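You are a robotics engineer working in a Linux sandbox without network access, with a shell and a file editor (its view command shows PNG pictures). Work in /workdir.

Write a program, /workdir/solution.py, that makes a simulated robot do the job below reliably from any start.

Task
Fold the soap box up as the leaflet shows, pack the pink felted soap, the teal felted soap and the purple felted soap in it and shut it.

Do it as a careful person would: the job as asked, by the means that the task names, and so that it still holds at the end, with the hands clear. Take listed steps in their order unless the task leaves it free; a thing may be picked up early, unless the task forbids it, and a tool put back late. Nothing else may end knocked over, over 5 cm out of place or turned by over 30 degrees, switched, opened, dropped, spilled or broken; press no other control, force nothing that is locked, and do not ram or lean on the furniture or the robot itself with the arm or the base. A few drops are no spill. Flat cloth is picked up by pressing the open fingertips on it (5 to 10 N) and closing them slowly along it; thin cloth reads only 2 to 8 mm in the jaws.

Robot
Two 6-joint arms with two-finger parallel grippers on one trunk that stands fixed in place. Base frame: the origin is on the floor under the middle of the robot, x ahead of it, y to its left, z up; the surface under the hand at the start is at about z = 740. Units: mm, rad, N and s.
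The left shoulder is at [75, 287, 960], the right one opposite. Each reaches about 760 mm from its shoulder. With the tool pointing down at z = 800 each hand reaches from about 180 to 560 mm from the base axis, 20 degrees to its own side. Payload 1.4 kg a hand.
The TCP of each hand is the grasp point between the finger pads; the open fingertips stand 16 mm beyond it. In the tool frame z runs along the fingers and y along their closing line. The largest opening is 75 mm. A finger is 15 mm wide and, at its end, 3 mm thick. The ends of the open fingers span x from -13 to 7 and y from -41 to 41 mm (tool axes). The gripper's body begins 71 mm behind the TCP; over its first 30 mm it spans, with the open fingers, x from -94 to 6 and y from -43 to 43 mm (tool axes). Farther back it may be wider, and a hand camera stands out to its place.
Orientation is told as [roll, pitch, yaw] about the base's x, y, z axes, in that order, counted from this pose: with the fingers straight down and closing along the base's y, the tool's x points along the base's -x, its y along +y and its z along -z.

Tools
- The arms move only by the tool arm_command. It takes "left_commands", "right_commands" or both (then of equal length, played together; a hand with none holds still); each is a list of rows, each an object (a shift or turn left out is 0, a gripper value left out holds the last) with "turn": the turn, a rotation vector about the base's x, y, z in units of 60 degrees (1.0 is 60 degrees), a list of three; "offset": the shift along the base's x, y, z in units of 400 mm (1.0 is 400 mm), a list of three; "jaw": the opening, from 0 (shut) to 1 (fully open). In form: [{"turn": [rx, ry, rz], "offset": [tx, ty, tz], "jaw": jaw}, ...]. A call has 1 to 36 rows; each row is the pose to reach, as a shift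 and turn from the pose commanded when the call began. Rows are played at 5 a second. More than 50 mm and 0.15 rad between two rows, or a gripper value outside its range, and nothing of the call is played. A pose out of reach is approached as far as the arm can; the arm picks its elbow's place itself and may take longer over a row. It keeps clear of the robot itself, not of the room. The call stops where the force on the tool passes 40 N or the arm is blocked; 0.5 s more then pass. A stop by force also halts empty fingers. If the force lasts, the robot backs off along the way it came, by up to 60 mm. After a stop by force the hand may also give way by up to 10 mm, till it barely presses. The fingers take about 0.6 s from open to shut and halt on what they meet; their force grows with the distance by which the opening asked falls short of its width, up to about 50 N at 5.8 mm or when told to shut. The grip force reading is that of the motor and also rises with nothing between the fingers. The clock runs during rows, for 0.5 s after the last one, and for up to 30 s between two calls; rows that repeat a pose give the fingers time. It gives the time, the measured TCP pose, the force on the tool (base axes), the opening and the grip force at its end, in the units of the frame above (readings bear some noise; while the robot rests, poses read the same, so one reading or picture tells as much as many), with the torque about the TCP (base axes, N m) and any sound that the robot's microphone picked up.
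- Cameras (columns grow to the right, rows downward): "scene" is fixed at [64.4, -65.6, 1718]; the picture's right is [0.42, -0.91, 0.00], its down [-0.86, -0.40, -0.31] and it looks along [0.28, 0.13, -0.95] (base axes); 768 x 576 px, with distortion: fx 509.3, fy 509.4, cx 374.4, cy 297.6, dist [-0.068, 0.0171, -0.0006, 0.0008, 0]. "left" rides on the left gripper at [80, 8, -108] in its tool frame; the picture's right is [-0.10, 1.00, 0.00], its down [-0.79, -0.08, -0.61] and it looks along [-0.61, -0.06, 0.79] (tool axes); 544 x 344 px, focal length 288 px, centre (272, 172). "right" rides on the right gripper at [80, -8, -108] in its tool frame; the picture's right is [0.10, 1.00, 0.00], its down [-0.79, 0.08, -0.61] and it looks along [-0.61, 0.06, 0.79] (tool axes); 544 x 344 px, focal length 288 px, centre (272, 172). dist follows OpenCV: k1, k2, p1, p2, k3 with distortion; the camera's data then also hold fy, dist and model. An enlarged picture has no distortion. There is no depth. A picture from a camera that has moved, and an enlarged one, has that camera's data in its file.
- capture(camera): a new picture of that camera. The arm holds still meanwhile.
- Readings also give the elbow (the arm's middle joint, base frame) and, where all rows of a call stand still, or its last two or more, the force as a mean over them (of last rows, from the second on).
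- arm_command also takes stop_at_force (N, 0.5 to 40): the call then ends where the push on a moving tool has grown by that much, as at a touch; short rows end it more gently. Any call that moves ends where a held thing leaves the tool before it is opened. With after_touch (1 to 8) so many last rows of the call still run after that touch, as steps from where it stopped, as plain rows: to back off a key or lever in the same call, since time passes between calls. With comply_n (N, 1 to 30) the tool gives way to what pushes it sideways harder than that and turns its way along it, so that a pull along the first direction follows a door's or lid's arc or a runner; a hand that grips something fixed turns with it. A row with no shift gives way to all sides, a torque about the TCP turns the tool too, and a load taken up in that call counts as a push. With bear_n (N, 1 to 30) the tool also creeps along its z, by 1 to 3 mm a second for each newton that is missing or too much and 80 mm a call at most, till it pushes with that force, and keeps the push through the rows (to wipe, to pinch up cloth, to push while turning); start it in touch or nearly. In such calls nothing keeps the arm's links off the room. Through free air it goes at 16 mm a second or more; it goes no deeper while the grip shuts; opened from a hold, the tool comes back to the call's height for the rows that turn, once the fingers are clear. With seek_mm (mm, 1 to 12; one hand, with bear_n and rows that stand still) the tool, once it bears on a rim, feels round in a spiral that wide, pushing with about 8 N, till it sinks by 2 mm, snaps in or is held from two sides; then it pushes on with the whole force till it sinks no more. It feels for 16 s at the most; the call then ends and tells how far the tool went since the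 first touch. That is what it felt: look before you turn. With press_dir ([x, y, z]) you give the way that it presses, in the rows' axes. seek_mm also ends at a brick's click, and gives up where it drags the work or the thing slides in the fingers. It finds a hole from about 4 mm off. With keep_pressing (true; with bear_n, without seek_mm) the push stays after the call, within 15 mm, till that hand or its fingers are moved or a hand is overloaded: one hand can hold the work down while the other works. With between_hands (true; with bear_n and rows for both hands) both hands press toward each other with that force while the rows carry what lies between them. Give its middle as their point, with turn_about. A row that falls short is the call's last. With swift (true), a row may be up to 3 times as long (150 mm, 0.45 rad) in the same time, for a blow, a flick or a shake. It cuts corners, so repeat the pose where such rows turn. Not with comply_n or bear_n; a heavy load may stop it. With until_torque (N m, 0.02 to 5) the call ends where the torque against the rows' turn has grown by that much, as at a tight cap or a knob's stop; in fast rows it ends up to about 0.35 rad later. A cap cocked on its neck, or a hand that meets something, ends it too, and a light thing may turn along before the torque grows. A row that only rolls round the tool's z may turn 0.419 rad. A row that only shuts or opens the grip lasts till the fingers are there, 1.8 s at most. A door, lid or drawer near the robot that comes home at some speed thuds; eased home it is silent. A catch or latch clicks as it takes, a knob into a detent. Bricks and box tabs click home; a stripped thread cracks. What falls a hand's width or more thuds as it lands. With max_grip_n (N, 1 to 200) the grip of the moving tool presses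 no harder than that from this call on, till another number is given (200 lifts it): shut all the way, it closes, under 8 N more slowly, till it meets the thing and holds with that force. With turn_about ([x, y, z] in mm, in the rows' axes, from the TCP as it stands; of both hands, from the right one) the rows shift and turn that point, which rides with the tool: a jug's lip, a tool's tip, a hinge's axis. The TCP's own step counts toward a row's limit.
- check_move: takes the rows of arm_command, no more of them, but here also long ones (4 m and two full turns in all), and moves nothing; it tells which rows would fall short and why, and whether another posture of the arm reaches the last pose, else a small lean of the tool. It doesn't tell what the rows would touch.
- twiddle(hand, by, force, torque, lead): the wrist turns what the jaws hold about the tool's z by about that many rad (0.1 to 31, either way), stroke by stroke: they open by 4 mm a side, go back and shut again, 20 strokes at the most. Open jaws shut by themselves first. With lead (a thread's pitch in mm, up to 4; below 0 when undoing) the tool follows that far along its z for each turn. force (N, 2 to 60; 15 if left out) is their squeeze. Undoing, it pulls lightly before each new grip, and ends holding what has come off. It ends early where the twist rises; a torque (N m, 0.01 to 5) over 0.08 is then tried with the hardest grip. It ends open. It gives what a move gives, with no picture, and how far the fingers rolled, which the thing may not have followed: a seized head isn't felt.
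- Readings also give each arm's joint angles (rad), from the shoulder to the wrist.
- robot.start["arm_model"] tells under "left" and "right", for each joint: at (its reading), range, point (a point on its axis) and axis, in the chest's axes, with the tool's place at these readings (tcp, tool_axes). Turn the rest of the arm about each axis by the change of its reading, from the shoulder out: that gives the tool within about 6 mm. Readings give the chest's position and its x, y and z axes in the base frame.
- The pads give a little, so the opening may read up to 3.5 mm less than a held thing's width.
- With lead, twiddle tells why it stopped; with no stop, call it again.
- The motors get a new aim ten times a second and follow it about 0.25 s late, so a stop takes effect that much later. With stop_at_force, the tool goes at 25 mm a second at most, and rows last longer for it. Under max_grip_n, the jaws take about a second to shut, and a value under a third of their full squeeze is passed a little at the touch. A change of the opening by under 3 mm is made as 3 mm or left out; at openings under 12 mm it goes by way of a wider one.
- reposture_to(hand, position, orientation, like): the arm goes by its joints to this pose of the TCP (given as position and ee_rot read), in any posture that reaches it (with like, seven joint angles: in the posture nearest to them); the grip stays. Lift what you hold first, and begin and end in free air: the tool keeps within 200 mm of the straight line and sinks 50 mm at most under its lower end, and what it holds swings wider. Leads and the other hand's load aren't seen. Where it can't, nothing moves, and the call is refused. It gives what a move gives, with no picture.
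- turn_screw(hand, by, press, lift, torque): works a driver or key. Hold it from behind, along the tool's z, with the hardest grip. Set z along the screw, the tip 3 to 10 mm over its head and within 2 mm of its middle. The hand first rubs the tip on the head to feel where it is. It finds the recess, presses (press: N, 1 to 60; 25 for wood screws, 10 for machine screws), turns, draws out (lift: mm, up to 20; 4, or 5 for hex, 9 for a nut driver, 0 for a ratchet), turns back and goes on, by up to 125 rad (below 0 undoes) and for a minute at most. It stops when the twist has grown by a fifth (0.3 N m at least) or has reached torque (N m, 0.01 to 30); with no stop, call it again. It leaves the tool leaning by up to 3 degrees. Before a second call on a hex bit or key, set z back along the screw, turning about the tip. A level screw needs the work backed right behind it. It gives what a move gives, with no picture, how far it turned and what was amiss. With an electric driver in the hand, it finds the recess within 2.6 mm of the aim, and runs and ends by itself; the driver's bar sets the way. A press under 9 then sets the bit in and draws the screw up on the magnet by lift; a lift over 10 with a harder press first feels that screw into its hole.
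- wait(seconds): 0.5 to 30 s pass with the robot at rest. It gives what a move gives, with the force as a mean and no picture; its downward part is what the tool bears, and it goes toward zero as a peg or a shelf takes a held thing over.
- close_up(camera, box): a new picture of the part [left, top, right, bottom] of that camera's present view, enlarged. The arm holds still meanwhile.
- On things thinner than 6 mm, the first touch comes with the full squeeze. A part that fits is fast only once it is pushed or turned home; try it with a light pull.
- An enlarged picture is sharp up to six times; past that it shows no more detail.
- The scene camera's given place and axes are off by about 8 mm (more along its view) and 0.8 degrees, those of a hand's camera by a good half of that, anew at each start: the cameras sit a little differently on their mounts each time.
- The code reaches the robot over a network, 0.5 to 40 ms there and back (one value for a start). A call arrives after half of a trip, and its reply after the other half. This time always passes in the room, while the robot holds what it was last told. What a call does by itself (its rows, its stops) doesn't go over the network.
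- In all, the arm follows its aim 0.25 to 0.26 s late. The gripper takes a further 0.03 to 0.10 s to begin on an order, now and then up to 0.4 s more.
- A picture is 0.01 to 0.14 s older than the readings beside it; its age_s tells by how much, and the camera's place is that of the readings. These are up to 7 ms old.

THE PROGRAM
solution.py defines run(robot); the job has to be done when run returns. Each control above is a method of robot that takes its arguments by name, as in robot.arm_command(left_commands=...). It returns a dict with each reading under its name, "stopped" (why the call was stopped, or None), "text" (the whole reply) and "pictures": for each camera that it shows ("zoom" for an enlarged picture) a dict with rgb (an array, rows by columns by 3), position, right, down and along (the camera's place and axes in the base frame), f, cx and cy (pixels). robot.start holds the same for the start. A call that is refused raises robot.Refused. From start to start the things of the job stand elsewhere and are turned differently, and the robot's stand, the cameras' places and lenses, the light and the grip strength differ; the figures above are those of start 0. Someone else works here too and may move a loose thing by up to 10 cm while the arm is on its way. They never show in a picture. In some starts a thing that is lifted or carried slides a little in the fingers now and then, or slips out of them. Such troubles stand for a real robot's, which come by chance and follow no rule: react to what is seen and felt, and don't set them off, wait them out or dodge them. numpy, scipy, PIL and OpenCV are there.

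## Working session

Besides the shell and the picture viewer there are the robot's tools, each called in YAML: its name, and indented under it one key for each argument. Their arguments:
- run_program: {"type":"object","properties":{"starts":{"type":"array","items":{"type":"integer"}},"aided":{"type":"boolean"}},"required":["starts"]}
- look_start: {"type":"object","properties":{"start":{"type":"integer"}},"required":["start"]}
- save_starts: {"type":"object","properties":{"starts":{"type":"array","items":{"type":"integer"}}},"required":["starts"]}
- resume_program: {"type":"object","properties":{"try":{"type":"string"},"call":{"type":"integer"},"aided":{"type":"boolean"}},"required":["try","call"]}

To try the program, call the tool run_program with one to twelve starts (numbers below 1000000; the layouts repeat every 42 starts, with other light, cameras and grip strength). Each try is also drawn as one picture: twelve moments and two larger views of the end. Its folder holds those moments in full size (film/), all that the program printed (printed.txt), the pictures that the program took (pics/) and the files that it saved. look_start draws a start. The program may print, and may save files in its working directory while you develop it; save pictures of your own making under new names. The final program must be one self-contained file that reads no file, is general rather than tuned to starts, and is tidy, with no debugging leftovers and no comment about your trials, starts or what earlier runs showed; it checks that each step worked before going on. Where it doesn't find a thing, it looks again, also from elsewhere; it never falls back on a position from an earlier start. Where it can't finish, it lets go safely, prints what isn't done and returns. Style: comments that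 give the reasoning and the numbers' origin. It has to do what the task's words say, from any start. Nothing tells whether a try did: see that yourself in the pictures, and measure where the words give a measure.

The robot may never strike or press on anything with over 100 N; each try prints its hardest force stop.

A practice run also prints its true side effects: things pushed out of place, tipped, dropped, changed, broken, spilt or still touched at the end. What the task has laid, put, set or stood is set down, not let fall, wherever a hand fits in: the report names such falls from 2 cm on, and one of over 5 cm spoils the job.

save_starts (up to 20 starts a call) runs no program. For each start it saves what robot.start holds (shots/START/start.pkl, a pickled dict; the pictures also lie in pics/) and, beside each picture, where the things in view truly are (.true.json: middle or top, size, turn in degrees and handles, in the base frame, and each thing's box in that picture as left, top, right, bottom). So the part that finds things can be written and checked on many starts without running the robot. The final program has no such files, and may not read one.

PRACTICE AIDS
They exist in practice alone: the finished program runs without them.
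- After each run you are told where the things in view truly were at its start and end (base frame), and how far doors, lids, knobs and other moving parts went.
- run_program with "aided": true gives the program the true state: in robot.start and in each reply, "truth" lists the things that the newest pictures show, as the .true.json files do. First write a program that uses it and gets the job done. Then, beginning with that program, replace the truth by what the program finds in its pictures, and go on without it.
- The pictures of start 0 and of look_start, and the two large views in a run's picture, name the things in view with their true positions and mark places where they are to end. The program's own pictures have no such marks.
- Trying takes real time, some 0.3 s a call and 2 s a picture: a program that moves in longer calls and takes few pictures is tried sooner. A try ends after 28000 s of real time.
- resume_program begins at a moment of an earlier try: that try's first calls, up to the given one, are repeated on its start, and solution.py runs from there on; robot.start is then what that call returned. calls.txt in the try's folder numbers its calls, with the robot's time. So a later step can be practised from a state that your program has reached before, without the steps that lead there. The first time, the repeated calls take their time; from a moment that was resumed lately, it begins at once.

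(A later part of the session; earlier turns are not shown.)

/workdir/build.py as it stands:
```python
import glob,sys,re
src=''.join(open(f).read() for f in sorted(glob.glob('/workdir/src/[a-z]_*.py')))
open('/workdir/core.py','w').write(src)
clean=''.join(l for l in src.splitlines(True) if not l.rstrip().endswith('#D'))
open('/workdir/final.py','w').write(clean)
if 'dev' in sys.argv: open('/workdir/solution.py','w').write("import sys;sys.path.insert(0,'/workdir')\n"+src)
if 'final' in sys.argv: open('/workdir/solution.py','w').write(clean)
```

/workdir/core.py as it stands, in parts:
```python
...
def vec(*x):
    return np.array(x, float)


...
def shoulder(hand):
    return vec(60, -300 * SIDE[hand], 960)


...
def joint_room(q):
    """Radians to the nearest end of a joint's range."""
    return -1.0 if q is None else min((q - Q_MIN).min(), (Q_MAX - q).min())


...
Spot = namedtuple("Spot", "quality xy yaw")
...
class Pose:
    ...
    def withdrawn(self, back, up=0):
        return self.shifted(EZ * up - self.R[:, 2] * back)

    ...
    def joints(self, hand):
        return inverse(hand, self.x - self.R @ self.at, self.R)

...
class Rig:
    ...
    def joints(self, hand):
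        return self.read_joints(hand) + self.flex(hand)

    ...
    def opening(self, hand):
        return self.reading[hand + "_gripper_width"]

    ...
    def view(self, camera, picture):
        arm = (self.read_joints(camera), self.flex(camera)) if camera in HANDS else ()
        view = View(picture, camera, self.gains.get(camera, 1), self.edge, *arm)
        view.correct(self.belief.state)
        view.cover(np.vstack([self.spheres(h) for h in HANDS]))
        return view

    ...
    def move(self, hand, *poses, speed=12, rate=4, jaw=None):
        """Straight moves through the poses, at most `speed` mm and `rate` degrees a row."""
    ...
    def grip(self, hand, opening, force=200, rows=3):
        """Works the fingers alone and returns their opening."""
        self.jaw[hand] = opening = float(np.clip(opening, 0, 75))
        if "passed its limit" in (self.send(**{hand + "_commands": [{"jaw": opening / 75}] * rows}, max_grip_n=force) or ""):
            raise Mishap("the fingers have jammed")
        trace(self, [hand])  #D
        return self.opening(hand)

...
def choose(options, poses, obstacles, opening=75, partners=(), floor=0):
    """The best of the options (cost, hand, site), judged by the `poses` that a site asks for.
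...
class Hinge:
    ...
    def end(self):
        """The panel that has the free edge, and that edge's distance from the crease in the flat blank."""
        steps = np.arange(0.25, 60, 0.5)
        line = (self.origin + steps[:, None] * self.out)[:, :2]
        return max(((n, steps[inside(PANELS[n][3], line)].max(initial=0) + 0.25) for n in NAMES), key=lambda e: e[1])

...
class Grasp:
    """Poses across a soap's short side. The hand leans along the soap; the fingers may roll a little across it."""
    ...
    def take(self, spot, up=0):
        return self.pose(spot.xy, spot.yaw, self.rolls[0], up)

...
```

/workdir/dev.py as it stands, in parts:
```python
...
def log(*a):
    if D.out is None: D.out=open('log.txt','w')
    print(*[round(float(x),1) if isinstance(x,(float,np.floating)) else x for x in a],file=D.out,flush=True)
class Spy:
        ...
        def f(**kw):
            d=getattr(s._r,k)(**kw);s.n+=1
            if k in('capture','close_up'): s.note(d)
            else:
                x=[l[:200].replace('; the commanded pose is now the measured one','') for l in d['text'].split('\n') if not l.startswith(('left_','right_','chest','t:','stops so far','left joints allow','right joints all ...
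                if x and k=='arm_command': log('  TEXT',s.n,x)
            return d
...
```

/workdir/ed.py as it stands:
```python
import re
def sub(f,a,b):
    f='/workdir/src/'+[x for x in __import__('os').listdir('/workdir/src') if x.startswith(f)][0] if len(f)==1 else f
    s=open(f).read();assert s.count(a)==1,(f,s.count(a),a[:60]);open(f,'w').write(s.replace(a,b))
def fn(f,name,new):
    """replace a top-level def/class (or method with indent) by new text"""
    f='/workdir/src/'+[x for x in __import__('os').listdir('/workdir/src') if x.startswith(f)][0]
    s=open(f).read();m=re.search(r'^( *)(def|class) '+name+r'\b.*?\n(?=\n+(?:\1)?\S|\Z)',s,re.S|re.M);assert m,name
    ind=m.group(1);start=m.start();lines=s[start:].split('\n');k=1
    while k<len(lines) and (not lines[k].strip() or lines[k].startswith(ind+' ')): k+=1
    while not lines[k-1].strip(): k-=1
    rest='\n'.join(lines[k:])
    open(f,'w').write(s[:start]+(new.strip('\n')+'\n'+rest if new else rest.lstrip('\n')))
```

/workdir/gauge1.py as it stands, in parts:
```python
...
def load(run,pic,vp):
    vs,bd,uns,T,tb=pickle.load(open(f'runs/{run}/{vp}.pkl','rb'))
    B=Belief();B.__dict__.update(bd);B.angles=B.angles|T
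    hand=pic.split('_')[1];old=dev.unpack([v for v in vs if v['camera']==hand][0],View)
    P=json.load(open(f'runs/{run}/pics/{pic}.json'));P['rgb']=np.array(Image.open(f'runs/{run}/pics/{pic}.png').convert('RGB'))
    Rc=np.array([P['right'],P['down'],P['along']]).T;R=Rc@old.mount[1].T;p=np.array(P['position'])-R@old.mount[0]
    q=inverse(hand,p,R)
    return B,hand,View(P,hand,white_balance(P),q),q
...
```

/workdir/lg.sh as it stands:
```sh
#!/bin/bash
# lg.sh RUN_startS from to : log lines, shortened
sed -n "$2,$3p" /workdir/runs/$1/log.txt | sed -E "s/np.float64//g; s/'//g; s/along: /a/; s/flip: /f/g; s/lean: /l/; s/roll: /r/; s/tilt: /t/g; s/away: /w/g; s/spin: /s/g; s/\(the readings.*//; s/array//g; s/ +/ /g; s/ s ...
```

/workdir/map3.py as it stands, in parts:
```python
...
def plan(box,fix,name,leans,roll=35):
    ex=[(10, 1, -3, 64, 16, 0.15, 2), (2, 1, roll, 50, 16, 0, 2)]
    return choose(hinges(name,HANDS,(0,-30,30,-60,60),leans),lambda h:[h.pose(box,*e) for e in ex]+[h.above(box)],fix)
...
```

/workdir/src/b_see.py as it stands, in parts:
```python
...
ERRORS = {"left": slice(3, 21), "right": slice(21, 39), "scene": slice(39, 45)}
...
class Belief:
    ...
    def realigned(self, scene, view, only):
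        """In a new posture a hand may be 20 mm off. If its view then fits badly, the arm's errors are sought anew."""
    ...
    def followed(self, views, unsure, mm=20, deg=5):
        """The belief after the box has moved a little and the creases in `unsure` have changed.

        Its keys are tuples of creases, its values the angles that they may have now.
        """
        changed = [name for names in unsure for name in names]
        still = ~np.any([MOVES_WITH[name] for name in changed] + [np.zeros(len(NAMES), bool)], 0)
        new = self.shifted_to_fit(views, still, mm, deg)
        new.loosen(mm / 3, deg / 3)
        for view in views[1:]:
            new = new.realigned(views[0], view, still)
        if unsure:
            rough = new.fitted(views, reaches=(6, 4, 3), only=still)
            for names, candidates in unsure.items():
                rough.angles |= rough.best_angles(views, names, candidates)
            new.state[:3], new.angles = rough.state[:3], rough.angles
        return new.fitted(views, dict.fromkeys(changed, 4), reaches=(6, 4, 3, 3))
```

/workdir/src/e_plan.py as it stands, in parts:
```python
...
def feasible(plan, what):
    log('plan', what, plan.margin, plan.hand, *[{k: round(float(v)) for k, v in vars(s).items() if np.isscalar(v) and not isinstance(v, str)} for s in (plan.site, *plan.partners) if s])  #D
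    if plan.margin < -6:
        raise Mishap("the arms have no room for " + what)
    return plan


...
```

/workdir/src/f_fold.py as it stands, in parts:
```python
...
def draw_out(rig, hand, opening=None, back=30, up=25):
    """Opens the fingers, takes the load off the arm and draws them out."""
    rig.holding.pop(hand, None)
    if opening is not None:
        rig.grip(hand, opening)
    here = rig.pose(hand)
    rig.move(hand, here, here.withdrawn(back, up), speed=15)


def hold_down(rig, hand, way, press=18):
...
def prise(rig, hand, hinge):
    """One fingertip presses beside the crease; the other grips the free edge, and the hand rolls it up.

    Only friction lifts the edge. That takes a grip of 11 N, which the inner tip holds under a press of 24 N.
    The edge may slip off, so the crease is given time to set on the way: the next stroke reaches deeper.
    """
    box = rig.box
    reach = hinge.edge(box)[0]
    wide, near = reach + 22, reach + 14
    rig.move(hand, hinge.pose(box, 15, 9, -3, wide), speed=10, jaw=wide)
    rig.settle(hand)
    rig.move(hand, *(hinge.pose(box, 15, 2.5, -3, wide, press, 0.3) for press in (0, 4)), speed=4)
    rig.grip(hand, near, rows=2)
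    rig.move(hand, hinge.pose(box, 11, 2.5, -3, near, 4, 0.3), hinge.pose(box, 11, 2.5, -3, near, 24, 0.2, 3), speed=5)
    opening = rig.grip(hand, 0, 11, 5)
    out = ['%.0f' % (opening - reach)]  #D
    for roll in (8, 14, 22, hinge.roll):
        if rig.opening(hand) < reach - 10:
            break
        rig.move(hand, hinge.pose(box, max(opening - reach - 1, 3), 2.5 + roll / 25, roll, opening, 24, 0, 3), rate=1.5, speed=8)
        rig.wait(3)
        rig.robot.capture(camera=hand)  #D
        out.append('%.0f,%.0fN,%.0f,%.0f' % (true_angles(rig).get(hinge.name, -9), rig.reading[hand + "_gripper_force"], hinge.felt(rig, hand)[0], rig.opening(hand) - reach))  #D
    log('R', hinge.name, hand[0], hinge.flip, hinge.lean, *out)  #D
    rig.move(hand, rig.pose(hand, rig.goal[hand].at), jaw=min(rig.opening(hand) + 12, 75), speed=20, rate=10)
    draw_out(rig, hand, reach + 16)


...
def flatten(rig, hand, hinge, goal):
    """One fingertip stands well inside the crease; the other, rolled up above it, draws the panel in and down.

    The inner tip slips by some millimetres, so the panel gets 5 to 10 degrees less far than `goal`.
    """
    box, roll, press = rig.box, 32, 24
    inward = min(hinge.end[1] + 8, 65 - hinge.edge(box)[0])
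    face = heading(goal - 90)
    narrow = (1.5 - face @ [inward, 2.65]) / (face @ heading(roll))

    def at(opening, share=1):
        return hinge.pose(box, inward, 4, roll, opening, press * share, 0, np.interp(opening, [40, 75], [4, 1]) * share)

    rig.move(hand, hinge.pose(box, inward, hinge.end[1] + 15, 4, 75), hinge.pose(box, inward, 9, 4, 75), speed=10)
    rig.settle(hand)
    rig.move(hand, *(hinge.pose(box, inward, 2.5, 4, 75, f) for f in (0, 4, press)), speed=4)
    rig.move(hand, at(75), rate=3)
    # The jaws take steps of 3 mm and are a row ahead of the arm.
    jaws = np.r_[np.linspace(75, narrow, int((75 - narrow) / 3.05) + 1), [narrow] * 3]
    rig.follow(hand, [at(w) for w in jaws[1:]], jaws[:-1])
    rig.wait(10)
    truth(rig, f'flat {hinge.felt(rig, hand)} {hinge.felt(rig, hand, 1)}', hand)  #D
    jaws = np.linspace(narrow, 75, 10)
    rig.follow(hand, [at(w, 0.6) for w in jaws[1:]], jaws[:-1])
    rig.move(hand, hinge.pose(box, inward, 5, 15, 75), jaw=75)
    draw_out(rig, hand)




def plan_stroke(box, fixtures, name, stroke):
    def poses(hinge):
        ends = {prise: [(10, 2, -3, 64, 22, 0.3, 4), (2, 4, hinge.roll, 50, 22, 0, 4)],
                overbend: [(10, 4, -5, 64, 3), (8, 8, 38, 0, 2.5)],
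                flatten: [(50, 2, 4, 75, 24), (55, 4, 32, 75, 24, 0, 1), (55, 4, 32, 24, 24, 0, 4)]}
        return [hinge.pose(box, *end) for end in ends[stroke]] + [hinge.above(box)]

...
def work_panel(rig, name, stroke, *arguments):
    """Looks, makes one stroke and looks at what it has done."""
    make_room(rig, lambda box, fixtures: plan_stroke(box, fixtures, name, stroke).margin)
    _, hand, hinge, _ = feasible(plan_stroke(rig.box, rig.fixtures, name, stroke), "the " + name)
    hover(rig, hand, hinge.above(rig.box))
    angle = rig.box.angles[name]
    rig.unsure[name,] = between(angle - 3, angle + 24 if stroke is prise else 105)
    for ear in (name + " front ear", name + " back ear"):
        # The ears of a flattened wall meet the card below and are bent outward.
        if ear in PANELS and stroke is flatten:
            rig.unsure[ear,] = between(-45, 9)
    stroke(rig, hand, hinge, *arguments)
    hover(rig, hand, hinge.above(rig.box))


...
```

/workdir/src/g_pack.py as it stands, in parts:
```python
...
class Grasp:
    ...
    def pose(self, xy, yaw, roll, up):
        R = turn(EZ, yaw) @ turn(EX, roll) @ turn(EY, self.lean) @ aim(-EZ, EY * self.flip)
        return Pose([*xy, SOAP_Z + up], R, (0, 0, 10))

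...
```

```bash
cd /workdir && cat > e.py <<'E'
from ed import *
sub('f','''    rig.move(hand, rig.pose(hand, rig.goal[hand].at), jaw=min(rig.opening(hand) + 12, 75), speed=20, rate=10)
    draw_out(rig, hand, reach + 16)
''','''    rig.move(hand, rig.pose(hand, rig.goal[hand].at), speed=20, rate=10)
    rig.grip(hand, reach + 14)
    rig.move(hand, hinge.pose(box, 6, 8, 14, reach + 14), rate=5)
    draw_out(rig, hand)
''')
s=open('src/f_fold.py').read()
s=s.replace('near, 24, 0.2, 3)','near, 22, 0.2, 3)').replace('roll, opening, 24, 0, 3)','roll, opening, 22, 0, 3)').replace('under a press of 24 N','under a press of 22 N').replace('angle + 24 if stroke is prise','angle + 33 if stroke is prise').replace("(10, 2, -3, 64, 22, 0.3, 4), (2, 4, hinge.roll, 50, 22, 0, 4)","(10, 2, -3, 64, 22, 0.2, 3), (8, 4, hinge.roll, 56, 22, 0, 3)").replace("    draw_out(rig, hand)\n\n\n\n\n","    draw_out(rig, hand)\n\n\n")
open('src/f_fold.py','w').write(s)
sub('f','''    here = rig.pose(hand)
    rig.move(hand, here, here.withdrawn(back, up), speed=15)
''','''    here = rig.pose(hand)
    ends = [here.withdrawn(back, up), here.withdrawn(back + up), here.withdrawn(0, back + up), here.withdrawn(back / 2, up / 2)]
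    rig.move(hand, here, max(ends, key=lambda end: min(joint_room(end.joints(hand)), 0)), speed=15)
''')
sub('b','''        for view in views[1:]:
            new = new.realigned(views[0], view, still)
''','''        for view in views[1:]:
            # What the arm's model leaves out changes with its posture, by about a millimetre.
            new.cov[ERRORS[view.camera], ERRORS[view.camera]][6:9, 6:9] += np.eye(3)
            new = new.realigned(views[0], view, still)
''')
E
python3 e.py; python3 build.py dev; echo '{"resume":"086/s6","step":7}' > cfg.json; cat src/g_pack.py
```

```text
# ---------------------------------------------------------------- packing

# Places (u, v, yaw) that leave room for the fingers between the soaps, and for wings and flap round them.
SEATS = [(35, -26, 90), (-35, -26, 90), (0, 49, 0)]
# A soap's middle when it lies on the tray or in the box.
SOAP_Z = TABLE + 15


class Grasp:
    """Poses across a soap's short side. The hand leans along the soap; the fingers may roll a little across it."""

    def __init__(self, flip, lean, rolls, turned):
        self.flip, self.lean, self.rolls, self.turned = flip, lean, rolls, turned

    def pose(self, xy, yaw, roll, up):
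        R = turn(EZ, yaw) @ turn(EX, roll) @ turn(EY, self.lean) @ aim(-EZ, EY * self.flip)
        return Pose([*xy, SOAP_Z + up], R, (0, 0, 10))

    def take(self, spot, up=0):
        return self.pose(spot.xy, spot.yaw, self.rolls[0], up)

    def put(self, box, seat, up=0):
        return self.pose(box.world([*seat[:2], 0])[:2], box.yaw + seat[2] + self.turned, self.rolls[1], up)


def plan_grasp(box, fixtures, spot, seat):
    def poses(grasp):
        return [grasp.put(box, seat), grasp.put(box, seat, 80)] + ([grasp.take(spot), grasp.take(spot, 80)] if spot else [])

    options = [(abs(lean) / 6 + (abs(a) + abs(b)) / 3 + 4 * (hand == "left"), hand, Grasp(flip, lean, (a, b), turned))
               for hand, flip, lean, a, b, turned in itertools.product(
                   HANDS, (1, -1), (0, 12, -12, 24, -24, 34, -34), (0, 8, -8), (0, 8, -8), (0, 180))]
    # The baskets on the bench are 50 mm high.
    return choose(options, poses, np.vstack([fixtures, card_spheres(box)]), 62, floor=48)


def locate_soap(rig, colour):
    """Looks for a soap with the scene camera, then with the hands' cameras over the bench."""
    rig.park()
    spot = find_soap(rig.look("scene"), colour, SOAP_Z)
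    places = [(x, y) for y in (-200, -380, 0, 250) for x in (330, 560)]
    while spot.quality < 0.42 and places:
        x, y = places.pop(0)
        hand = HANDS[y <= 0]
        poses = viewpoints(rig, hand, vec(x, y, TABLE))
        if poses:
            rig.travel(hand, poses[len(poses) // 2])
            spot = find_soap(rig.look(hand), colour, SOAP_Z)
    if spot.quality < 0.42:
        raise Mishap("the " + colour + " soap is not to be seen")
    return spot


def look_at_soap(rig, hand, colour, spot, z=SOAP_Z):
    """The soap as the hand's camera has it, with the yaw that is nearest to the expected one."""
    found = find_soap(rig.look(hand), colour, z, spot.xy)
    found = found._replace(yaw=spot.yaw + (found.yaw - spot.yaw + 90) % 180 - 90)
    log('  soap', colour, found.quality * 100, found.xy, found.yaw, 'expected', spot.xy, spot.yaw, [(t['centre'], t['yaw']) for n, t in rig.robot.new.items() if colour in n])  #D
    return found


def draw_nearer(rig, colour, spot):
    """A soap beyond the reach of a grasp is slid along the tray by two fingertips on its top."""
    way = turn(EZ, spot.yaw) @ EY
    way *= np.sign(way[:2] @ (spot.xy - shoulder("right")[:2]))

    def poses(site, at=spot):
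        R = aim(way * sin(site[0]) - EZ * cos(site[0]), np.cross(EZ, way) * site[1])
        top = Pose([*at.xy, SOAP_Z + 13], R, (lowest_corner(R), 0, TIP))
        # Felt slides on wood at 0.4 of the press.
        return [top.shifted(EZ * 50), top.shifted(EZ * 6), top, top.pushing(-EZ * 6),
                *(top.shifted(-way * mm, -EZ * 6 - way * 2.4) for mm in (10, 75))]

    options = [(tilt / 10, "right", (tilt, flip)) for tilt in (20, 30, 40, 50, 58) for flip in (1, -1)]
    site = feasible(choose(options, poses, rig.fixtures, 30), "the " + colour + " soap").site
    rig.travel("right", poses(site)[0], jaw=75)
    found = look_at_soap(rig, "right", colour, spot)
    if found.quality < 0.35 or np.linalg.norm(found.xy - spot.xy) > 30:
        return
    _, near, *steps = poses(site, found)
    rig.move("right", near, jaw=30)
    rig.settle("right", 1.5)
    rig.move("right", *steps, speed=6)
    draw_out(rig, "right", back=0, up=45)


def set_down(rig, hand, pose):
    rig.move(hand, pose.shifted(EZ * 10))
    rig.settle(hand, 1.5)
    rig.move(hand, pose.shifted(-EZ), speed=6)
    rig.grip(hand, 57)
    rig.move(hand, pose.shifted(EZ * 80), speed=15)


def move_soap(rig, colour, spot, seat):
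    """Takes a soap to its seat; returns whether it is seen to lie there."""
    plan = plan_grasp(rig.box, rig.fixtures, spot, seat)
    if plan.margin < 0 and spot.xy[0] > 500:
        return draw_nearer(rig, colour, spot)
    _, hand, grasp, _ = feasible(plan, "the " + colour + " soap")
    rig.park(OTHER[hand])
    rig.travel(hand, grasp.take(spot, 80), jaw=66)
    found = look_at_soap(rig, hand, colour, spot)
    if found.quality < 0.35 or np.linalg.norm(found.xy - spot.xy) > 35 or abs(found.yaw - spot.yaw) > 25:
        return False
    rig.move(hand, grasp.take(found, 30))
    rig.settle(hand, 1.5)
    rig.move(hand, grasp.take(found), speed=8)
    # Felt gives: at 20 N the soap reads 47 to 48 mm.
    if rig.pose(hand, (0, 0, 10)).x[2] > SOAP_Z + 7 or not 40 < rig.grip(hand, 0, 20, rows=6) < 56:
        draw_out(rig, hand, 66, 0, 70)
        return False
    try:
        rig.move(hand, grasp.take(found, 80))
        rig.travel(hand, grasp.put(rig.box, seat, 80), carrying=True)
        if rig.opening(hand) < 35:
            raise Mishap("the " + colour + " soap has slipped")
        rig.observe(hand)
        # The soap may have slid along the fingers.
        pose, here = grasp.put(rig.box, seat), rig.pose(hand, (0, 0, 10)).x
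        held = look_at_soap(rig, hand, colour, Spot(0, here[:2], rig.box.yaw + seat[2]), here[2])
        length = turn(EZ, rig.box.yaw + seat[2]) @ EX
        slid = np.clip((held.xy - here[:2]) @ length[:2], -25, 25) * (held.quality > 0.3)
        set_down(rig, hand, pose.shifted(-length * slid))
    except Mishap:
        if 35 < rig.opening(hand) and rig.jaw[hand] == 0:
            rig.travel(hand, grasp.take(found, 80), carrying=True)
            set_down(rig, hand, grasp.take(found))
        raise
    placed = look_at_soap(rig, hand, colour, Spot(0, pose.x[:2], rig.box.yaw + seat[2]))
    return placed.quality > 0.35 and np.linalg.norm(placed.xy - pose.x[:2]) < 13


def pack(rig):
    """Nearest first, which clears the tray for sliding the farther ones; one that lies askew in the box before all."""
    for _ in range(9):
        spots = {colour: locate_soap(rig, colour) for colour in SOAPS}
        in_box = {colour: abs(rig.box.local([*spot.xy, 0])[:2]).max() < 70 for colour, spot in spots.items()}
        rig.seated = {colour: seat for colour, seat in rig.seated.items() if in_box[colour]}
        loose = [colour for colour in SOAPS if colour not in rig.seated]
        if not loose:
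            return
        colour = min(loose, key=lambda c: np.linalg.norm(spots[c].xy - shoulder("right")[:2]) - 1000 * in_box[c])
        seat = next(seat for seat in SEATS if seat not in rig.seated.values())
        if move_soap(rig, colour, spots[colour], seat):
            rig.seated[colour] = seat
    raise Mishap("the soaps will not go in")


# ---------------------------------------------------------------- shutting

LID_STATES = ([(back, lid) for back in between(0, 90) for lid in (back / 8, back / 2, back)]
              + [(90, lid) for lid in between(12, 90)])


def lever(hinge, box, angle, force=0):
    """The shut fingers are behind the lid, which has swung by this angle; first the back wall turns, then the lid."""
    reach = np.interp(angle, [125, 160], [140, 65])
    place = vec(0, CARD / 2) + WALL * heading(min(angle, 90)) + reach * heading(angle) + 2.5 * heading(angle - 90)
    roll, lean = (np.interp(angle, [30, 90, 160], keys) for keys in ([-58, -40, -45], [-42, -28, -15]))
    return hinge.tip(box, place, roll, 0, 0, heading(angle + 90) * force * 140 / reach, lean + hinge.lean)


def behind(hinge, box, outside, up, press=0):
    """The shut fingers stand on the table this far behind the back wall, as a stop for the box."""
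    return hinge.tip(box, (-outside, up), -18, 0, 0, (0, -press), hinge.lean - 10)


def on_lid(hinge, box, rise, back, roll, opening, force=(0, 0)):
    """One fingertip is on the lid, `back` mm behind the flap; the lid rises to the front by this angle."""
    place = vec(2 * HALF, WALL + CARD / 2) + (LID - back) * heading(rise) + CARD / 2 * heading(rise + 90)
    return hinge.tip(box, place, roll, opening, -1, force)


def tucking(hinge, box, rise, force=3):
    """The other finger lies flat on the flap and holds it at 110 degrees, so that its edge clears the front wall."""
    return on_lid(hinge, box, rise, 52, rise - 20, 50, -force * heading(rise))


def plan_lever(box, fixtures):
    def poses(hinge):
        return ([lever(hinge, box, 8).withdrawn(30), *(lever(hinge, box, a, 1.2) for a in (8, 30, 60, 90, 125, 160)),
                 behind(hinge, box, 6, 1.5, 12)])

    return choose(hinges("back", ["left"], leans=(0, 10, -10, 20, -20, 32)), poses, fixtures, 0)


def plan_tuck(box, fixtures, back):
    def poses(hinge):
        return [on_lid(hinge, box, 20, 36, 0, 75).shifted(EZ * 50), tucking(hinge, box, 19), tucking(hinge, box, 9),
                on_lid(hinge, box, 0, 48, -1, 75, (0, -6))]

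    other = [arm_spheres("left", pose.joints("left"), 0) for pose in (lever(back, box, 160), behind(back, box, 6, 1.5))]
    return choose(hinges("front", ["right"]), poses, np.vstack([fixtures, *other]), 70)


def room_to_finish(box, fixtures):
    """Once the lid is raised, the box is not slid again: its place has to suit all the remaining steps."""
    margin, _, back, _ = plan_lever(box, fixtures)
    if margin < -20:
        return margin
    return min(margin, plan_tuck(box, fixtures, back).margin, plan_flap(box, fixtures).margin,
               *(plan_grasp(box, fixtures, None, seat).margin for seat in SEATS))


def swing_lid(rig, hinge):
    """Pushes the lid over until it is 20 degrees short of shut; the wings go inside the walls on the way."""
    box = rig.box
    start = max(box.angles["back"] + box.angles["lid"] - 8, 1)
    first = lever(hinge, box, start)
    rig.travel("left", first.withdrawn(30), jaw=0)
    rig.unsure = {BACK: LID_STATES}
    rig.move("left", first)
    rig.move("left", *(lever(hinge, box, a, 1.2) for a in np.linspace(start, 160, int((160 - start) / 5) + 2)[1:]), speed=15)
    rig.belief.angles |= {"back": 90, "lid": 70}


def tuck_flap(rig, hinge, back):
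    """The right hand takes the lid over and leads the flap in; the left one keeps the box from sliding."""
    box = rig.box
    rig.move("right", on_lid(hinge, box, 19, 36, 0, 75))
    rig.settle("right", 1.5)
    here = rig.pose("left")
    rig.move("left", here, here.shifted(box.R @ [0, 10, 20]), behind(back, box, 20, 75), behind(back, box, 14, 10), speed=15)
    rig.settle("left")
    rig.move("left", *(behind(back, box, 6, 1.5, press) for press in (0, 4, 12)), speed=4)
    truth(rig, f'stop {hinge.felt(rig, "right")} {hinge.felt(rig, "right", 1)}', 'right')  #D
    keep(rig, 'stop')  #D
    rig.move("right", tucking(hinge, box, 19), jaw=50, speed=4)
    truth(rig, f'in {hinge.felt(rig, "right")} {hinge.felt(rig, "right", 1)}', 'right')  #D
    rig.move("right", *(tucking(hinge, box, rise) for rise in (16, 13, 10, 8)), speed=4)
    truth(rig, f'down {hinge.felt(rig, "right")} {hinge.felt(rig, "right", 1)}', 'right')  #D
    rig.move("right", tucking(hinge, box, 8, 0), speed=6)
    rig.move("right", on_lid(hinge, box, 7, 48, -2, 75), jaw=75, speed=3)
    rig.move("right", *(on_lid(hinge, box, 0, 48, -1, 75, (0, -press)) for press in (2, 6)), speed=4)
    truth(rig, f'home {hinge.felt(rig, "right")} {hinge.felt(rig, "right", 1)}', 'right')  #D
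    rig.wait(3)
    rest = on_lid(hinge, box, 0, 48, -1, 75)
    rig.move("right", rest, rest.shifted(EZ * 35), speed=2)
    draw_out(rig, "left", back=40)


def is_shut(box):
    return box.angles["back"] > 84 and box.angles["back"] + box.angles["lid"] > 176


def shut(rig):
    for _ in range(4):
        if is_shut(rig.box):
            return
        if lid_height(rig.box) < 18:
            fold_flap(rig, SOAP_SIZE[2] + 2)
        back = feasible(plan_lever(rig.box, rig.fixtures), "the lid").site
        hinge = feasible(plan_tuck(rig.box, rig.fixtures, back), "the flap").site
        rig.park("right")
        swing_lid(rig, back)
        rig.travel("right", on_lid(hinge, rig.box, 20, 36, 0, 75).shifted(EZ * 50), jaw=75)
        rig.unsure = {("lid",): between(30, 80)}
        rig.observe("right")
        rig.unsure = {BACK: LID_STATES}
        if rig.box.angles["lid"] < 58:
            raise Mishap("the wings have caught on the walls")
        tuck_flap(rig, hinge, back)
        rig.belief.angles["flap"] = 85
        hover(rig, "right", on_lid(hinge, rig.box, 20, 0, 0, 75).shifted(EZ * 50))
    if not is_shut(rig.box):
        raise Mishap("the lid does not stay shut")
```

resume_program:
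  try: "086_start7"
  call: 659
  aided: true

```text
start 7: the program ran to its end; ended at 1313 s after 50 calls; force stops 0; side effects: none; picture: runs/090_start7/film.png
truly, at the start (base frame, mm): soap box middle [487.0, 129.0, 741.0], turned 32.0 degrees; pink felted soap middle [469.0, -190.0, 755.0], turned -84.0 degrees; soap box inside top [486.0, 131.0, 743.0], turned 32.0 degrees; teal felted soap middle [554.0, -181.0, 755.0], turned -84.0 degrees; purple felted soap middle [638.0, -172.0, 755.0], turned -84.0 degrees; soap box left back ear middle [336.0, 164.0, 741.0], turned to 0.0 degrees (shut 90.0, open 0.0); soap box left side middle [394.0, 71.0, 741.0], turned to 0.0 degrees (shut 90.0, open 0.0); soap box left lid wing middle [286.0, 261.0, 741.0], turned to 0.0 degrees (shut 90.0, open 0.0); soap box back wall middle [428.0, 223.0, 741.0], turned to -0.0 degrees (shut 90.0, open 0.0); soap box lid middle [373.0, 312.0, 741.0], turned to -0.0 degrees (shut 90.0, open 0.0); soap box left front ear middle [453.0, -24.0, 741.0], turned to -0.0 degrees (shut 90.0, open 0.0); soap box front wall middle [546.0, 36.0, 741.0], turned to -0.0 degrees (shut 90.0, open 0.0); soap box right back ear middle [522.0, 281.0, 741.0], turned to 0.0 degrees (shut 90.0, open 0.0); soap box wall top middle [560.0, 13.0, 741.0], turned to -0.0 degrees (shut 90.0, open 0.0); soap box lid flap middle [319.0, 397.0, 741.0], turned to 0.0 degrees (shut 90.0, open 0.0); soap box right side middle [580.0, 188.0, 741.0], turned to -0.0 degrees (shut 90.0, open 0.0)
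truly, at the end (base frame, mm): soap box middle [453.0, 115.0, 742.0], turned -5.0 degrees; pink felted soap middle [469.0, -190.0, 755.0], turned -84.0 degrees; soap box inside top [453.0, 117.0, 743.0], turned -5.0 degrees; teal felted soap middle [554.0, -181.0, 755.0], turned -84.0 degrees; purple felted soap middle [638.0, -172.0, 755.0], turned -84.0 degrees; soap box lid flap middle [481.0, 428.0, 749.0], turned to 22.0 degrees (shut 90.0, open 0.0); soap box lid middle [472.0, 330.0, 741.0], turned to 0.0 degrees (shut 90.0, open 0.0); soap box right lid wing middle [572.0, 324.0, 742.0], turned to 0.1 degrees (shut 90.0, open 0.0); soap box left lid wing middle [373.0, 342.0, 742.0], turned to 0.1 degrees (shut 90.0, open 0.0); soap box back wall middle [463.0, 225.0, 742.0], turned to -0.0 degrees (shut 90.0, open 0.0); soap box right back ear middle [520.0, 192.0, 765.0], turned to 91.6 degrees (shut 90.0, open 0.0); soap box left back ear middle [400.0, 200.0, 765.0], turned to 96.8 degrees (shut 90.0, open 0.0); soap box right side middle [539.0, 108.0, 765.0], turned to 90.6 degrees (shut 90.0, open 0.0); soap box left side middle [367.0, 123.0, 765.0], turned to 89.9 degrees (shut 90.0, open 0.0); soap box wall top middle [446.0, 32.0, 789.0], turned to 85.3 degrees (shut 90.0, open 0.0); soap box inner wall middle [446.0, 36.0, 766.0], turned to 93.8 degrees (shut 90.0, open 0.0)
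truly, parts that move: soap box left back ear turns from 90 (shut) to 0 (open) degrees: 0 at the start, -43 to 164.9 on the way, 96.8 at the end; soap box left side turns from 90 (shut) to 0 (open) degrees: 0 at the start, 0 to 150.2 on the way, 89.9 at the end; soap box left lid wing turns from 90 (shut) to 0 (open) degrees: 0 at the start, 0 to 0.1 on the way, 0.1 at the end; soap box back wall turns from 90 (shut) to 0 (open) degrees: -0 at the start, -0.8 to 0.5 on the way, -0 at the end; soap box lid turns from 90 (shut) to 0 (open) degrees: -0 at the start, -0.3 to 0.2 on the way, 0 at the end; soap box left front ear turns from 90 (shut) to 0 (open) degrees: -0 at the start, -43.1 to 156.3 on the way, 89.6 at the end; soap box front wall turns from 90 (shut) to 0 (open) degrees: -0 at the start, -0.1 to 90.7 on the way, 89.4 at the end; soap box right back ear turns from 90 (shut) to 0 (open) degrees: 0 at the start, -49.4 to 156.2 on the way, 91.6 at the end
```

```bash
cd /workdir && ./lg.sh 090_start7 1 60 170
```

```text
STEP 7 the back wall
661 453 138 -4 0.86 | (446 131 -5) top=85 inner=94 front=89 FFE=90 NFE=90 far=91 near=90 FBE=92 NBE=97
room 1 35.2 22 (([460., 125.]), -4.0)
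plan moving the box 36.6 left {a0, f1, l0, r35}
665 454 138 -4 0.86 | (446 131 -5) 
678 461 126 -4 near=88 0.87 | (453 118 -5) 
P flap 34.0 left {a0, f1, l0, r35}
681 461 127 -4 0.88 | (453 118 -5) 
R flap l 1 0 12 13,11N,9,11 20,8N,10,10 29,7N,10,10 45,8N,10,7
709 460 124 -4 flap=24 0.88 | (453 115 -5) flap=22
CRASH Traceback (most recent call last):
 File "/workdir/dev.py", line 75, in dev_run
 try: G[persist](rig,*step)
 ~~~~~~~~~~~~^^^^^^^^^^^
 File "solution.py", line 2243, in persist
 return step(rig, *arguments)
 File "solution.py", line 1830, in fold_back
 _, hand, (hinge, end), (holder,) = feasible(plan_back(rig.box, rig.fixtures), "the back wall")
 ~~~~~~~~^^^^^^^^^^^^^^^^^^^^^^^^^^^^^^^^^^^^^^^^^^^^^^^^^^^
 File "solution.py", line 1193, in feasible
 log(plan, what, plan.margin, plan.hand, *[{k: round(float(v)) for k, v in vars(s).items() if np.isscalar(v) and not isinstance(v, str)} for s in (plan.site, *plan.partne
 ~~~~^^^
TypeError: vars() argument must have __dict__ attribute
```

```bash
cd /workdir && cat > e.py <<'E'
from ed import *
s=open('src/e_plan.py').read()
i=s.index("    log('plan', what");j=s.index('\n',i)
s=s[:i]+"    log('plan', what, plan.margin, plan.hand, *map(brief, (plan.site, *plan.partners)))  #D"+s[j:]
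open('src/e_plan.py','w').write(s)
open('dev.py','a').write('''
def brief(s):
    if isinstance(s,tuple): return [brief(x) for x in s]
    if not hasattr(s,'__dict__'): return s
    return {k: (round(float(v)) if np.isscalar(v) else v) for k, v in vars(s).items() if (np.isscalar(v) and not isinstance(v, str)) or k=='rolls'}
''')
E
python3 e.py; python3 build.py dev
```

```text
(no output)
```

resume_program:
  try: "086_start7"
  call: 659
  aided: true

```text
start 7: the program ran to its end; ended at 2347 s after 614 calls; force stops 0; side effects: soap tray was pushed out of place; picture: runs/091_start7/film.png
truly, at the start (base frame, mm): soap box middle [487.0, 129.0, 741.0], turned 32.0 degrees; pink felted soap middle [469.0, -190.0, 755.0], turned -84.0 degrees; soap box inside top [486.0, 131.0, 743.0], turned 32.0 degrees; teal felted soap middle [554.0, -181.0, 755.0], turned -84.0 degrees; purple felted soap middle [638.0, -172.0, 755.0], turned -84.0 degrees; soap box left back ear middle [336.0, 164.0, 741.0], turned to 0.0 degrees (shut 90.0, open 0.0); soap box left side middle [394.0, 71.0, 741.0], turned to 0.0 degrees (shut 90.0, open 0.0); soap box left lid wing middle [286.0, 261.0, 741.0], turned to 0.0 degrees (shut 90.0, open 0.0); soap box back wall middle [428.0, 223.0, 741.0], turned to -0.0 degrees (shut 90.0, open 0.0); soap box lid middle [373.0, 312.0, 741.0], turned to -0.0 degrees (shut 90.0, open 0.0); soap box left front ear middle [453.0, -24.0, 741.0], turned to -0.0 degrees (shut 90.0, open 0.0); soap box front wall middle [546.0, 36.0, 741.0], turned to -0.0 degrees (shut 90.0, open 0.0); soap box right back ear middle [522.0, 281.0, 741.0], turned to 0.0 degrees (shut 90.0, open 0.0); soap box wall top middle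 [560.0, 13.0, 741.0], turned to -0.0 degrees (shut 90.0, open 0.0); soap box lid flap middle [319.0, 397.0, 741.0], turned to 0.0 degrees (shut 90.0, open 0.0); soap box right side middle [580.0, 188.0, 741.0], turned to -0.0 degrees (shut 90.0, open 0.0)
truly, at the end (base frame, mm): soap box middle [454.0, 128.0, 741.0], turned -3.0 degrees; pink felted soap middle [489.0, 98.0, 754.0], turned -95.0 degrees; soap box inside top [455.0, 129.0, 743.0], turned -3.0 degrees; teal felted soap middle [415.0, 100.0, 754.0], turned -93.0 degrees; purple felted soap middle [426.0, -204.0, 755.0], turned -90.0 degrees; soap box left lid wing middle [380.0, 347.0, 777.0], turned to 70.8 degrees (shut 90.0, open 0.0); soap box lid flap middle [472.0, 424.0, 789.0], turned to 73.7 degrees (shut 90.0, open 0.0); soap box lid middle [467.0, 341.0, 759.0], turned to -0.8 degrees (shut 90.0, open 0.0); soap box left back ear middle [399.0, 211.0, 765.0], turned to 96.5 degrees (shut 90.0, open 0.0); soap box back wall middle [461.0, 237.0, 745.0], turned to 8.5 degrees (shut 90.0, open 0.0); soap box right lid wing middle [559.0, 337.0, 775.0], turned to 57.5 degrees (shut 90.0, open 0.0); soap box left side middle [368.0, 133.0, 765.0], turned to 90.0 degrees (shut 90.0, open 0.0)
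truly, parts that move: soap box left back ear turns from 90 (shut) to 0 (open) degrees: 0 at the start, 0 to 96.9 on the way, 96.5 at the end; soap box left side turns from 90 (shut) to 0 (open) degrees: 0 at the start, 0 to 90.1 on the way, 90 at the end; soap box left lid wing turns from 90 (shut) to 0 (open) degrees: 0 at the start, 0 to 124.9 on the way, 70.8 at the end; soap box back wall turns from 90 (shut) to 0 (open) degrees: -0 at the start, -0.7 to 87.3 on the way, 8.5 at the end; soap box lid turns from 90 (shut) to 0 (open) degrees: -0 at the start, -3.4 to 10 on the way, -0.8 at the end; soap box left front ear turns from 90 (shut) to 0 (open) degrees: -0 at the start, -0 to -0 on the way, -0 at the end; soap box front wall turns from 90 (shut) to 0 (open) degrees: -0 at the start, -0 to 89.4 on the way, 89.4 at the end; soap box right back ear turns from 90 (shut) to 0 (open) degrees: 0 at the start, 0 to 91.7 on the way, 91.3 at the end
```

```bash
cd /workdir; ./lg.sh 091_start7 9 150 170
```

```text
R flap l 1 0 11 13,8N,10,10 20,8N,10,10 30,8N,10,9 45,7N,9,7
710 459 125 -4 flap=26 0.89 | (452 116 -5) flap=22
P back wall 13.7 left [{a0, f1, l-15, r35}, [88, 10, 10]] {t30, w-90, s150}
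713 460 125 -4 0.88 | (452 116 -5) 
 TEXT 727 [stopped in row 7 (left hand): the held thing left the tool]
734 back up (452 116 -5) back=87 lid=9 flap=4
742 460 124 -4 back=6 lid=-1 flap=43 0.88 | (452 116 -5) back=6 lid=-1 flap=41
KEEP s7 call 742 cpu 4
STEP 8 the near wing
P near wing 15.4 left {a215, f-1, l0, r35}
745 461 123 -4 0.88 | (452 116 -5) 
R near wing l -1 0 11 14,7N,7,10 22,8N,6,9 32,9N,6,8 48,7N,3,6
773 458 121 -5 NW=25 0.88 | (451 115 -6) NW=24
775 457 119 -5 0.88 | (451 115 -6) 
room 41 5.6 22 (([460., 200.]), 0.0)
plan moving the box 35.9 left {a0, f1, l0, r35}
779 457 118 -5 0.85 | (451 115 -6) 
795 453 195 -0 near=88 0.87 | (449 194 -2) back=8
P near wing 8.9 left {a200, f1, l-28, r35}
798 454 200 -0 0.86 | (449 194 -2) 
814 453 203 -0 NW=71 0.87 | (449 197 -1) NW=72 lid=-3
P near wing 10.2 left {a200, f-1, l-15, r35}
817 454 201 -0 0.87 | (449 197 -1) 
827 flat [43.2 5.9] [29.1 15. ] (449 197 -1 tilt 8) lid=0
833 453 203 -1 NW=71 0.85 | (449 197 -1) 
P near wing 10.2 left {a200, f-1, l-15, r35}
843 flat [41. 5.3] [29.7 12.7] (448 197 -1 tilt 8) 
849 453 202 -1 NW=87 0.74 | (448 196 -1) 
KEEP s8 call 849 cpu 11
STEP 9 the far wing
P far wing 15.2 left {a215, f1, l7, r35}
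852 453 201 -0 !NW=87 0.78 | (448 196 -1) 
R far wing l 1 7 13 15,11N,10,12 23,9N,8,11 33,8N,7,9 18,39N,8,-38
879 451 200 0 FW=22 !NW=87 0.79 | (446 196 -1) FW=18
P far wing 11.9 left {a200, f1, l0, r35}
R far wing l 1 0 13 33,13N,11,12 42,7N,10,11 49,8N,6,4 58,12N,4,-2
907 445 200 0 FW=33 !NW=87 0.76 | (441 197 -1) FW=32
909 445 197 0 !NW=87 0.72 | (441 197 -1) 
room 18 8.9 22 (([460., 185.]), 0.0)
plan moving the box 57.8 left {a0, f1, l0, r35}
913 446 197 0 !NW=87 0.72 | (441 197 -1) 
924 458 185 -0 near=88 !NW=87 0.76 | (454 185 -2) 
P far wing 8.9 left {a200, f-1, l28, r35}
927 459 190 -0 !NW=87 0.78 | (454 185 -2) 
 TEXT 934 [stopped in row 7 (left hand): the held thing left the tool]
946 453 194 -1 FW=70 !NW=87 0.77 | (450 186 -2) lid=-2 FW=72
P far wing 12.6 left {a200, f1, l15, r35}
949 454 190 -0 !NW=87 0.78 | (450 186 -2) 
959 flat [47.5 1.1] [32.9 10.2] (450 187 -2 tilt 8) lid=0
965 451 199 -4 FW=90 !NW=87 0.68 | (446 191 -5) FW=57
KEEP s9 call 965 cpu 17
STEP 10 the flap
967 453 197 -2 !NW=87 !FW=90 0.63 | (446 191 -5) 
room 1 13.7 22 (([460., 125.]), 0.0)
plan moving the box 23.1 left {a0, f1, l0, r35}
971 451 193 -4 !NW=87 !FW=90 0.68 | (446 191 -5) 
986 459 125 1 near=89 !NW=87 !FW=90 0.52 | (452 124 -2) back=10 lid=-2
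P lid 13.7 left [{a0, f1, l-15, r35}, [55, 6.875, 43.875]] {t30, w-90, s150}
989 459 128 -0 !NW=87 !FW=90 0.65 | (452 124 -2) 
1010 lid up (452 124 -2) lid=6 flap=72
1017 459 131 -1 back=2 lid=-1 flap=49 !NW=87 !FW=90 0.66 | (452 124 -2) lid=-1 flap=74
P lid 13.7 left [{a0, f1, l-15, r35}, [55, 6.875, 43.875]] {t30, w-90, s150}
1020 460 129 1 !back=2 !NW=87 !flap=49 !FW=90 0.67 | (452 124 -2) 
1037 lid up (453 125 -2) lid=6 flap=71
1044 459 133 -1 back=2 lid=-1 flap=52 !NW=87 !FW=90 0.66 | (453 126 -2) lid=-1 flap=74
P lid 13.7 left [{a0, f1, l-15, r35}, [55, 6.875, 43.875]] {t30, w-90, s150}
1047 461 130 0 !back=2 !NW=87 !flap=52 !FW=90 0.67 | (453 126 -2) 
1068 lid up (454 127 -3) lid=6 flap=71
1075 460 134 -2 back=2 lid=-1 flap=49 !NW=87 !FW=90 0.67 | (454 127 -3) lid=-1 flap=74
MISHAP 1075 the lid does not stay off the table
1076 462 132 -1 !back=2 !NW=87 !flap=49 !FW=90 0.73 | (454 127 -3) 
P lid 13.7 left [{a0, f1, l-15, r35}, [55, 6.875, 43.875]] {t30, w-90, s150}
1079 462 131 -0 !back=2 !NW=87 !flap=49 !FW=90 0.67 | (454 127 -3) 
1099 lid up (454 127 -3) lid=6
1106 461 135 -2 back=2 lid=-1 flap=55 !NW=87 !FW=90 0.67 | (454 127 -3) lid=-1
P lid 13.7 left [{a0, f1, l-15, r35}, [55, 6.875, 43.875]] {t30, w-90, s150}
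1109 462 132 -1 !back=2 !NW=87 !flap=55 !FW=90 0.65 | (454 127 -3) 
1130 lid up (454 128 -3) back=56 lid=6 flap=71
1137 460 134 -2 back=7 lid=1 flap=74 !NW=87 !FW=90 0.71 | (454 128 -4) back=8 lid=-1 flap=74
KEEP s10 call 1137 cpu 28
STEP 11 packing the soaps
P pink soap 2.4 right {f1, l-34, rolls: (0, -8), turned: 0}
 soap pink 47.6 [ 484. -164.] 97.5 expected [ 485. -180.] 95.0 [([469.0, -190.0, 755.0], -84.0)]
1152 460 136 -2 !NW=87 !FW=90 0.68 | (454 128 -4) 
 soap pink 62.5 [492.2 79. ] 85.0 expected [492.2 106. ] 87.7 [([483.0, 78.0, 829.0], -93.0)]
 soap pink 33.6 [493. 120.1] 87.5 expected [494. 108.1] 87.7 [([490.0, 106.0, 754.0], -93.0)]
P pink soap 19.2 left {f1, l0, rolls: (0, 0), turned: 0}
 soap pink 78.6 [497. 111.] 90.0 expected [498. 114.] 90.0 [([490.0, 106.0, 754.0], -93.0)]
1179 462 133 -2 !NW=87 !FW=90 0.76 | (454 128 -3) 
 soap pink 71.7 [494. 112.1] 87.5 expected [494. 110.1] 87.7 [([488.0, 105.0, 833.0], -95.0)]
 soap pink 79.9 [495.7 105.1] 85.0 expected [495.7 105.1] 87.7 [([489.0, 98.0, 754.0], -95.0)]
P teal soap 12.3 right {f1, l-24, rolls: (-8, 0), turned: 0}
 soap teal 57.3 [ 567. -167.] 100.0 expected [ 566. -169.] 97.5 [([554.0, -181.0, 755.0], -84.0)]
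1205 462 131 -0 !NW=87 !FW=90 0.66 | (454 128 -3) 
 soap teal 61.8 [421.8 100.6] 85.0 expected [423.8 109.6] 89.5 [([413.0, 97.0, 835.0], -94.0)]
 soap teal 50.6 [421.4 108.6] 87.5 expected [426.4 105.6] 89.5 [([415.0, 100.0, 754.0], -93.0)]
P purple soap 56.8 right [40, 1]
 soap purple 67.5 [ 660. -156.] 97.5 expected [ 652. -158.] 100.0 [([638.0, -172.0, 755.0], -84.0)]
P purple soap 80.8 right [20, 1]
 soap purple 76.0 [ 587. -173.] 95.0 expected [ 586. -172.] 97.5 [([572.0, -184.0, 755.0], -87.0)]
P purple soap 88.8 right [20, 1]
 soap purple 74.0 [ 516. -186.] 95.0 expected [ 511. -185.] 97.5 [([496.0, -195.0, 755.0], -89.0)]
P purple soap 2.4 left {f-1, l34, rolls: (-8, 0), turned: 180}
 soap purple 68.3 [ 437. -216.] 90.0 expected [ 440. -195.] 90.0 [([426.0, -204.0, 755.0], -90.0)]
MISHAP 1259 a pose is out of reach
1264 461 135 -2 !NW=87 !FW=90 0.71 | (454 128 -3) 
P purple soap 2.4 left {f-1, l34, rolls: (-8, 0), turned: 180}
 soap purple 72.4 [ 437. -217.] 90.0 expected [ 440. -195.] 90.0 [([426.0, -204.0, 755.0], -90.0)]
MISHAP 1269 a pose is out of reach
GIVEUP a pose is out of reach
```

```bash
cd /workdir && ls runs/091_start7/pics | tail -32 | grep png | tr '\n' ' '; cat src/c_find.py | sed -n 1,200p | grep -n "SOAP" | head; cat > t.py <<'E'
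import json,glob
from core import *
R={}
for d in glob.glob('shots/*'):
    s=int(d.split('/')[1]);f=glob.glob(d+'/pics/*scene*.true.json')
    T=json.load(open(f[0]));T=T if isinstance(T,list) else [v for v in T.values() if isinstance(v,list) and v and isinstance(v[0],dict)][0]
    for t in T:
        if 'felted' in t['name'] or 'tray' in t['name']: R.setdefault(s%42,{})[t['name']]=t
print(R[7]['soap tray'])
far=np.array([[900,0,800,1.]])
for k in sorted(R):
    o=[]
    for n,t in R[k].items():
        if 'tray' in n: continue
        sp=Spot(0,vec(*t['centre'][:2]),t['yaw']);m=[]
        for rolls,leans in (((0,8,-8),(0,12,-12,24,-24,34,-34)),((16,-16,8,-8),(24,-24,34,-34,42,-42,0,12,-12))):
            m.append(choose([(0,'right',Grasp(f,l,(a,0),0)) for f in(1,-1) for l in leans for a in rolls],lambda g:[g.take(sp),g.take(sp,60)],far,62,floor=48).margin)
        w=sp.xy-shoulder('right')[:2]
        if m[0]<6: o.append('%s r%.0f a%.0f (%.0f %.0f) m %.0f %.0f'%(n[:4],np.linalg.norm(w),abs((t['yaw']-np.degrees(np.arctan2(w[1],w[0]))+90)%180-90),*sp.xy,*m))
    if o: print(k,*o,sep=' | ')
E
python3 t.py
```

```text
935_left.png 941_zoom.png 942_left.png 954_left.png 957_left.png 960_left.png 963_left.png 969_zoom.png 970_left.png 972_zoom.png 973_scene.png 975_zoom.png 976_left.png 987_zoom.png 989_zoom.png 990_left.png 8:SOAPS = ("pink", "teal", "purple")
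9:SOAP_SIZE = vec(74, 48, 23)
{'name': 'soap tray', 'centre': [554.0, -181.0, 746.0], 'size': [130.0, 270.0, 12.0], 'yaw': -84.0, 'tilt': 0, 'foot_top_z': [740.0, 752.0], 'box': [351, 136, 472, 247]}
7 | purp r592 a84 (638 -172) m -1000 7
8 | pink r627 a90 (686 -262) m -1000 -1000
16 | purp r596 a67 (631 -129) m -24 6
17 | pink r637 a73 (679 -150) m -1000 -1000
23 | teal r214 a10 (273 -284) m 3 4 | purp r215 a13 (264 -369) m 2 -4
24 | teal r245 a54 (265 -165) m 3 6 | purp r184 a39 (235 -244) m -4 -4
25 | purp r613 a69 (654 -150) m -1000 1
27 | pink r584 a84 (642 -252) m -1000 7
28 | pink r685 a89 (742 -239) m -1000 -1000 | teal r599 a89 (657 -248) m -1000 -1000
29 | purp r632 a73 (691 -259) m -1000 -1000
31 | purp r583 a81 (621 -140) m -1000 7
33 | purp r625 a88 (685 -314) m -1000 -1000
41 | purp r587 a80 (627 -147) m -1000 7
```

```bash
cd /workdir && ls runs/091_start7/pics | grep png | sort -n | tail -34 | tr '\n' ' '; python3 - <<'E'
import cv2,numpy as np,glob
fs=sorted(glob.glob('/workdir/runs/091_start7/pics/*_right.png'),key=lambda f:int(f.split('/')[-1].split('_')[0]))[-3:]
sc=sorted(glob.glob('/workdir/runs/091_start7/pics/*_scene.png'),key=lambda f:int(f.split('/')[-1].split('_')[0]))[-1]
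a=[cv2.imread(f) for f in fs]+[cv2.imread(sc)[100:444,100:644]]
cv2.imwrite('/workdir/o.png',np.vstack([np.hstack(a[:2]),np.hstack(a[2:])]))
E
```

```text
1232_left.png 1242_zoom.png 1243_left.png 1244_left.png 1253_left.png 1255_scene.png 1256_scene.png 1257_scene.png 1259_right.png 1268_zoom.png 1269_right.png 1270_right.png 1279_right.png 1281_scene.png 1282_scene.png 1283_scene.png 1285_right.png 1293_scene.png 1294_scene.png 1295_scene.png 1297_right.png 1306_scene.png 1307_scene.png 1308_scene.png 1310_right.png 1319_scene.png 1320_scene.png 1321_scene.png 1323_left.png 1328_zoom.png 1329_scene.png 1330_scene.png 1331_scene.png 1333_left.png 
```

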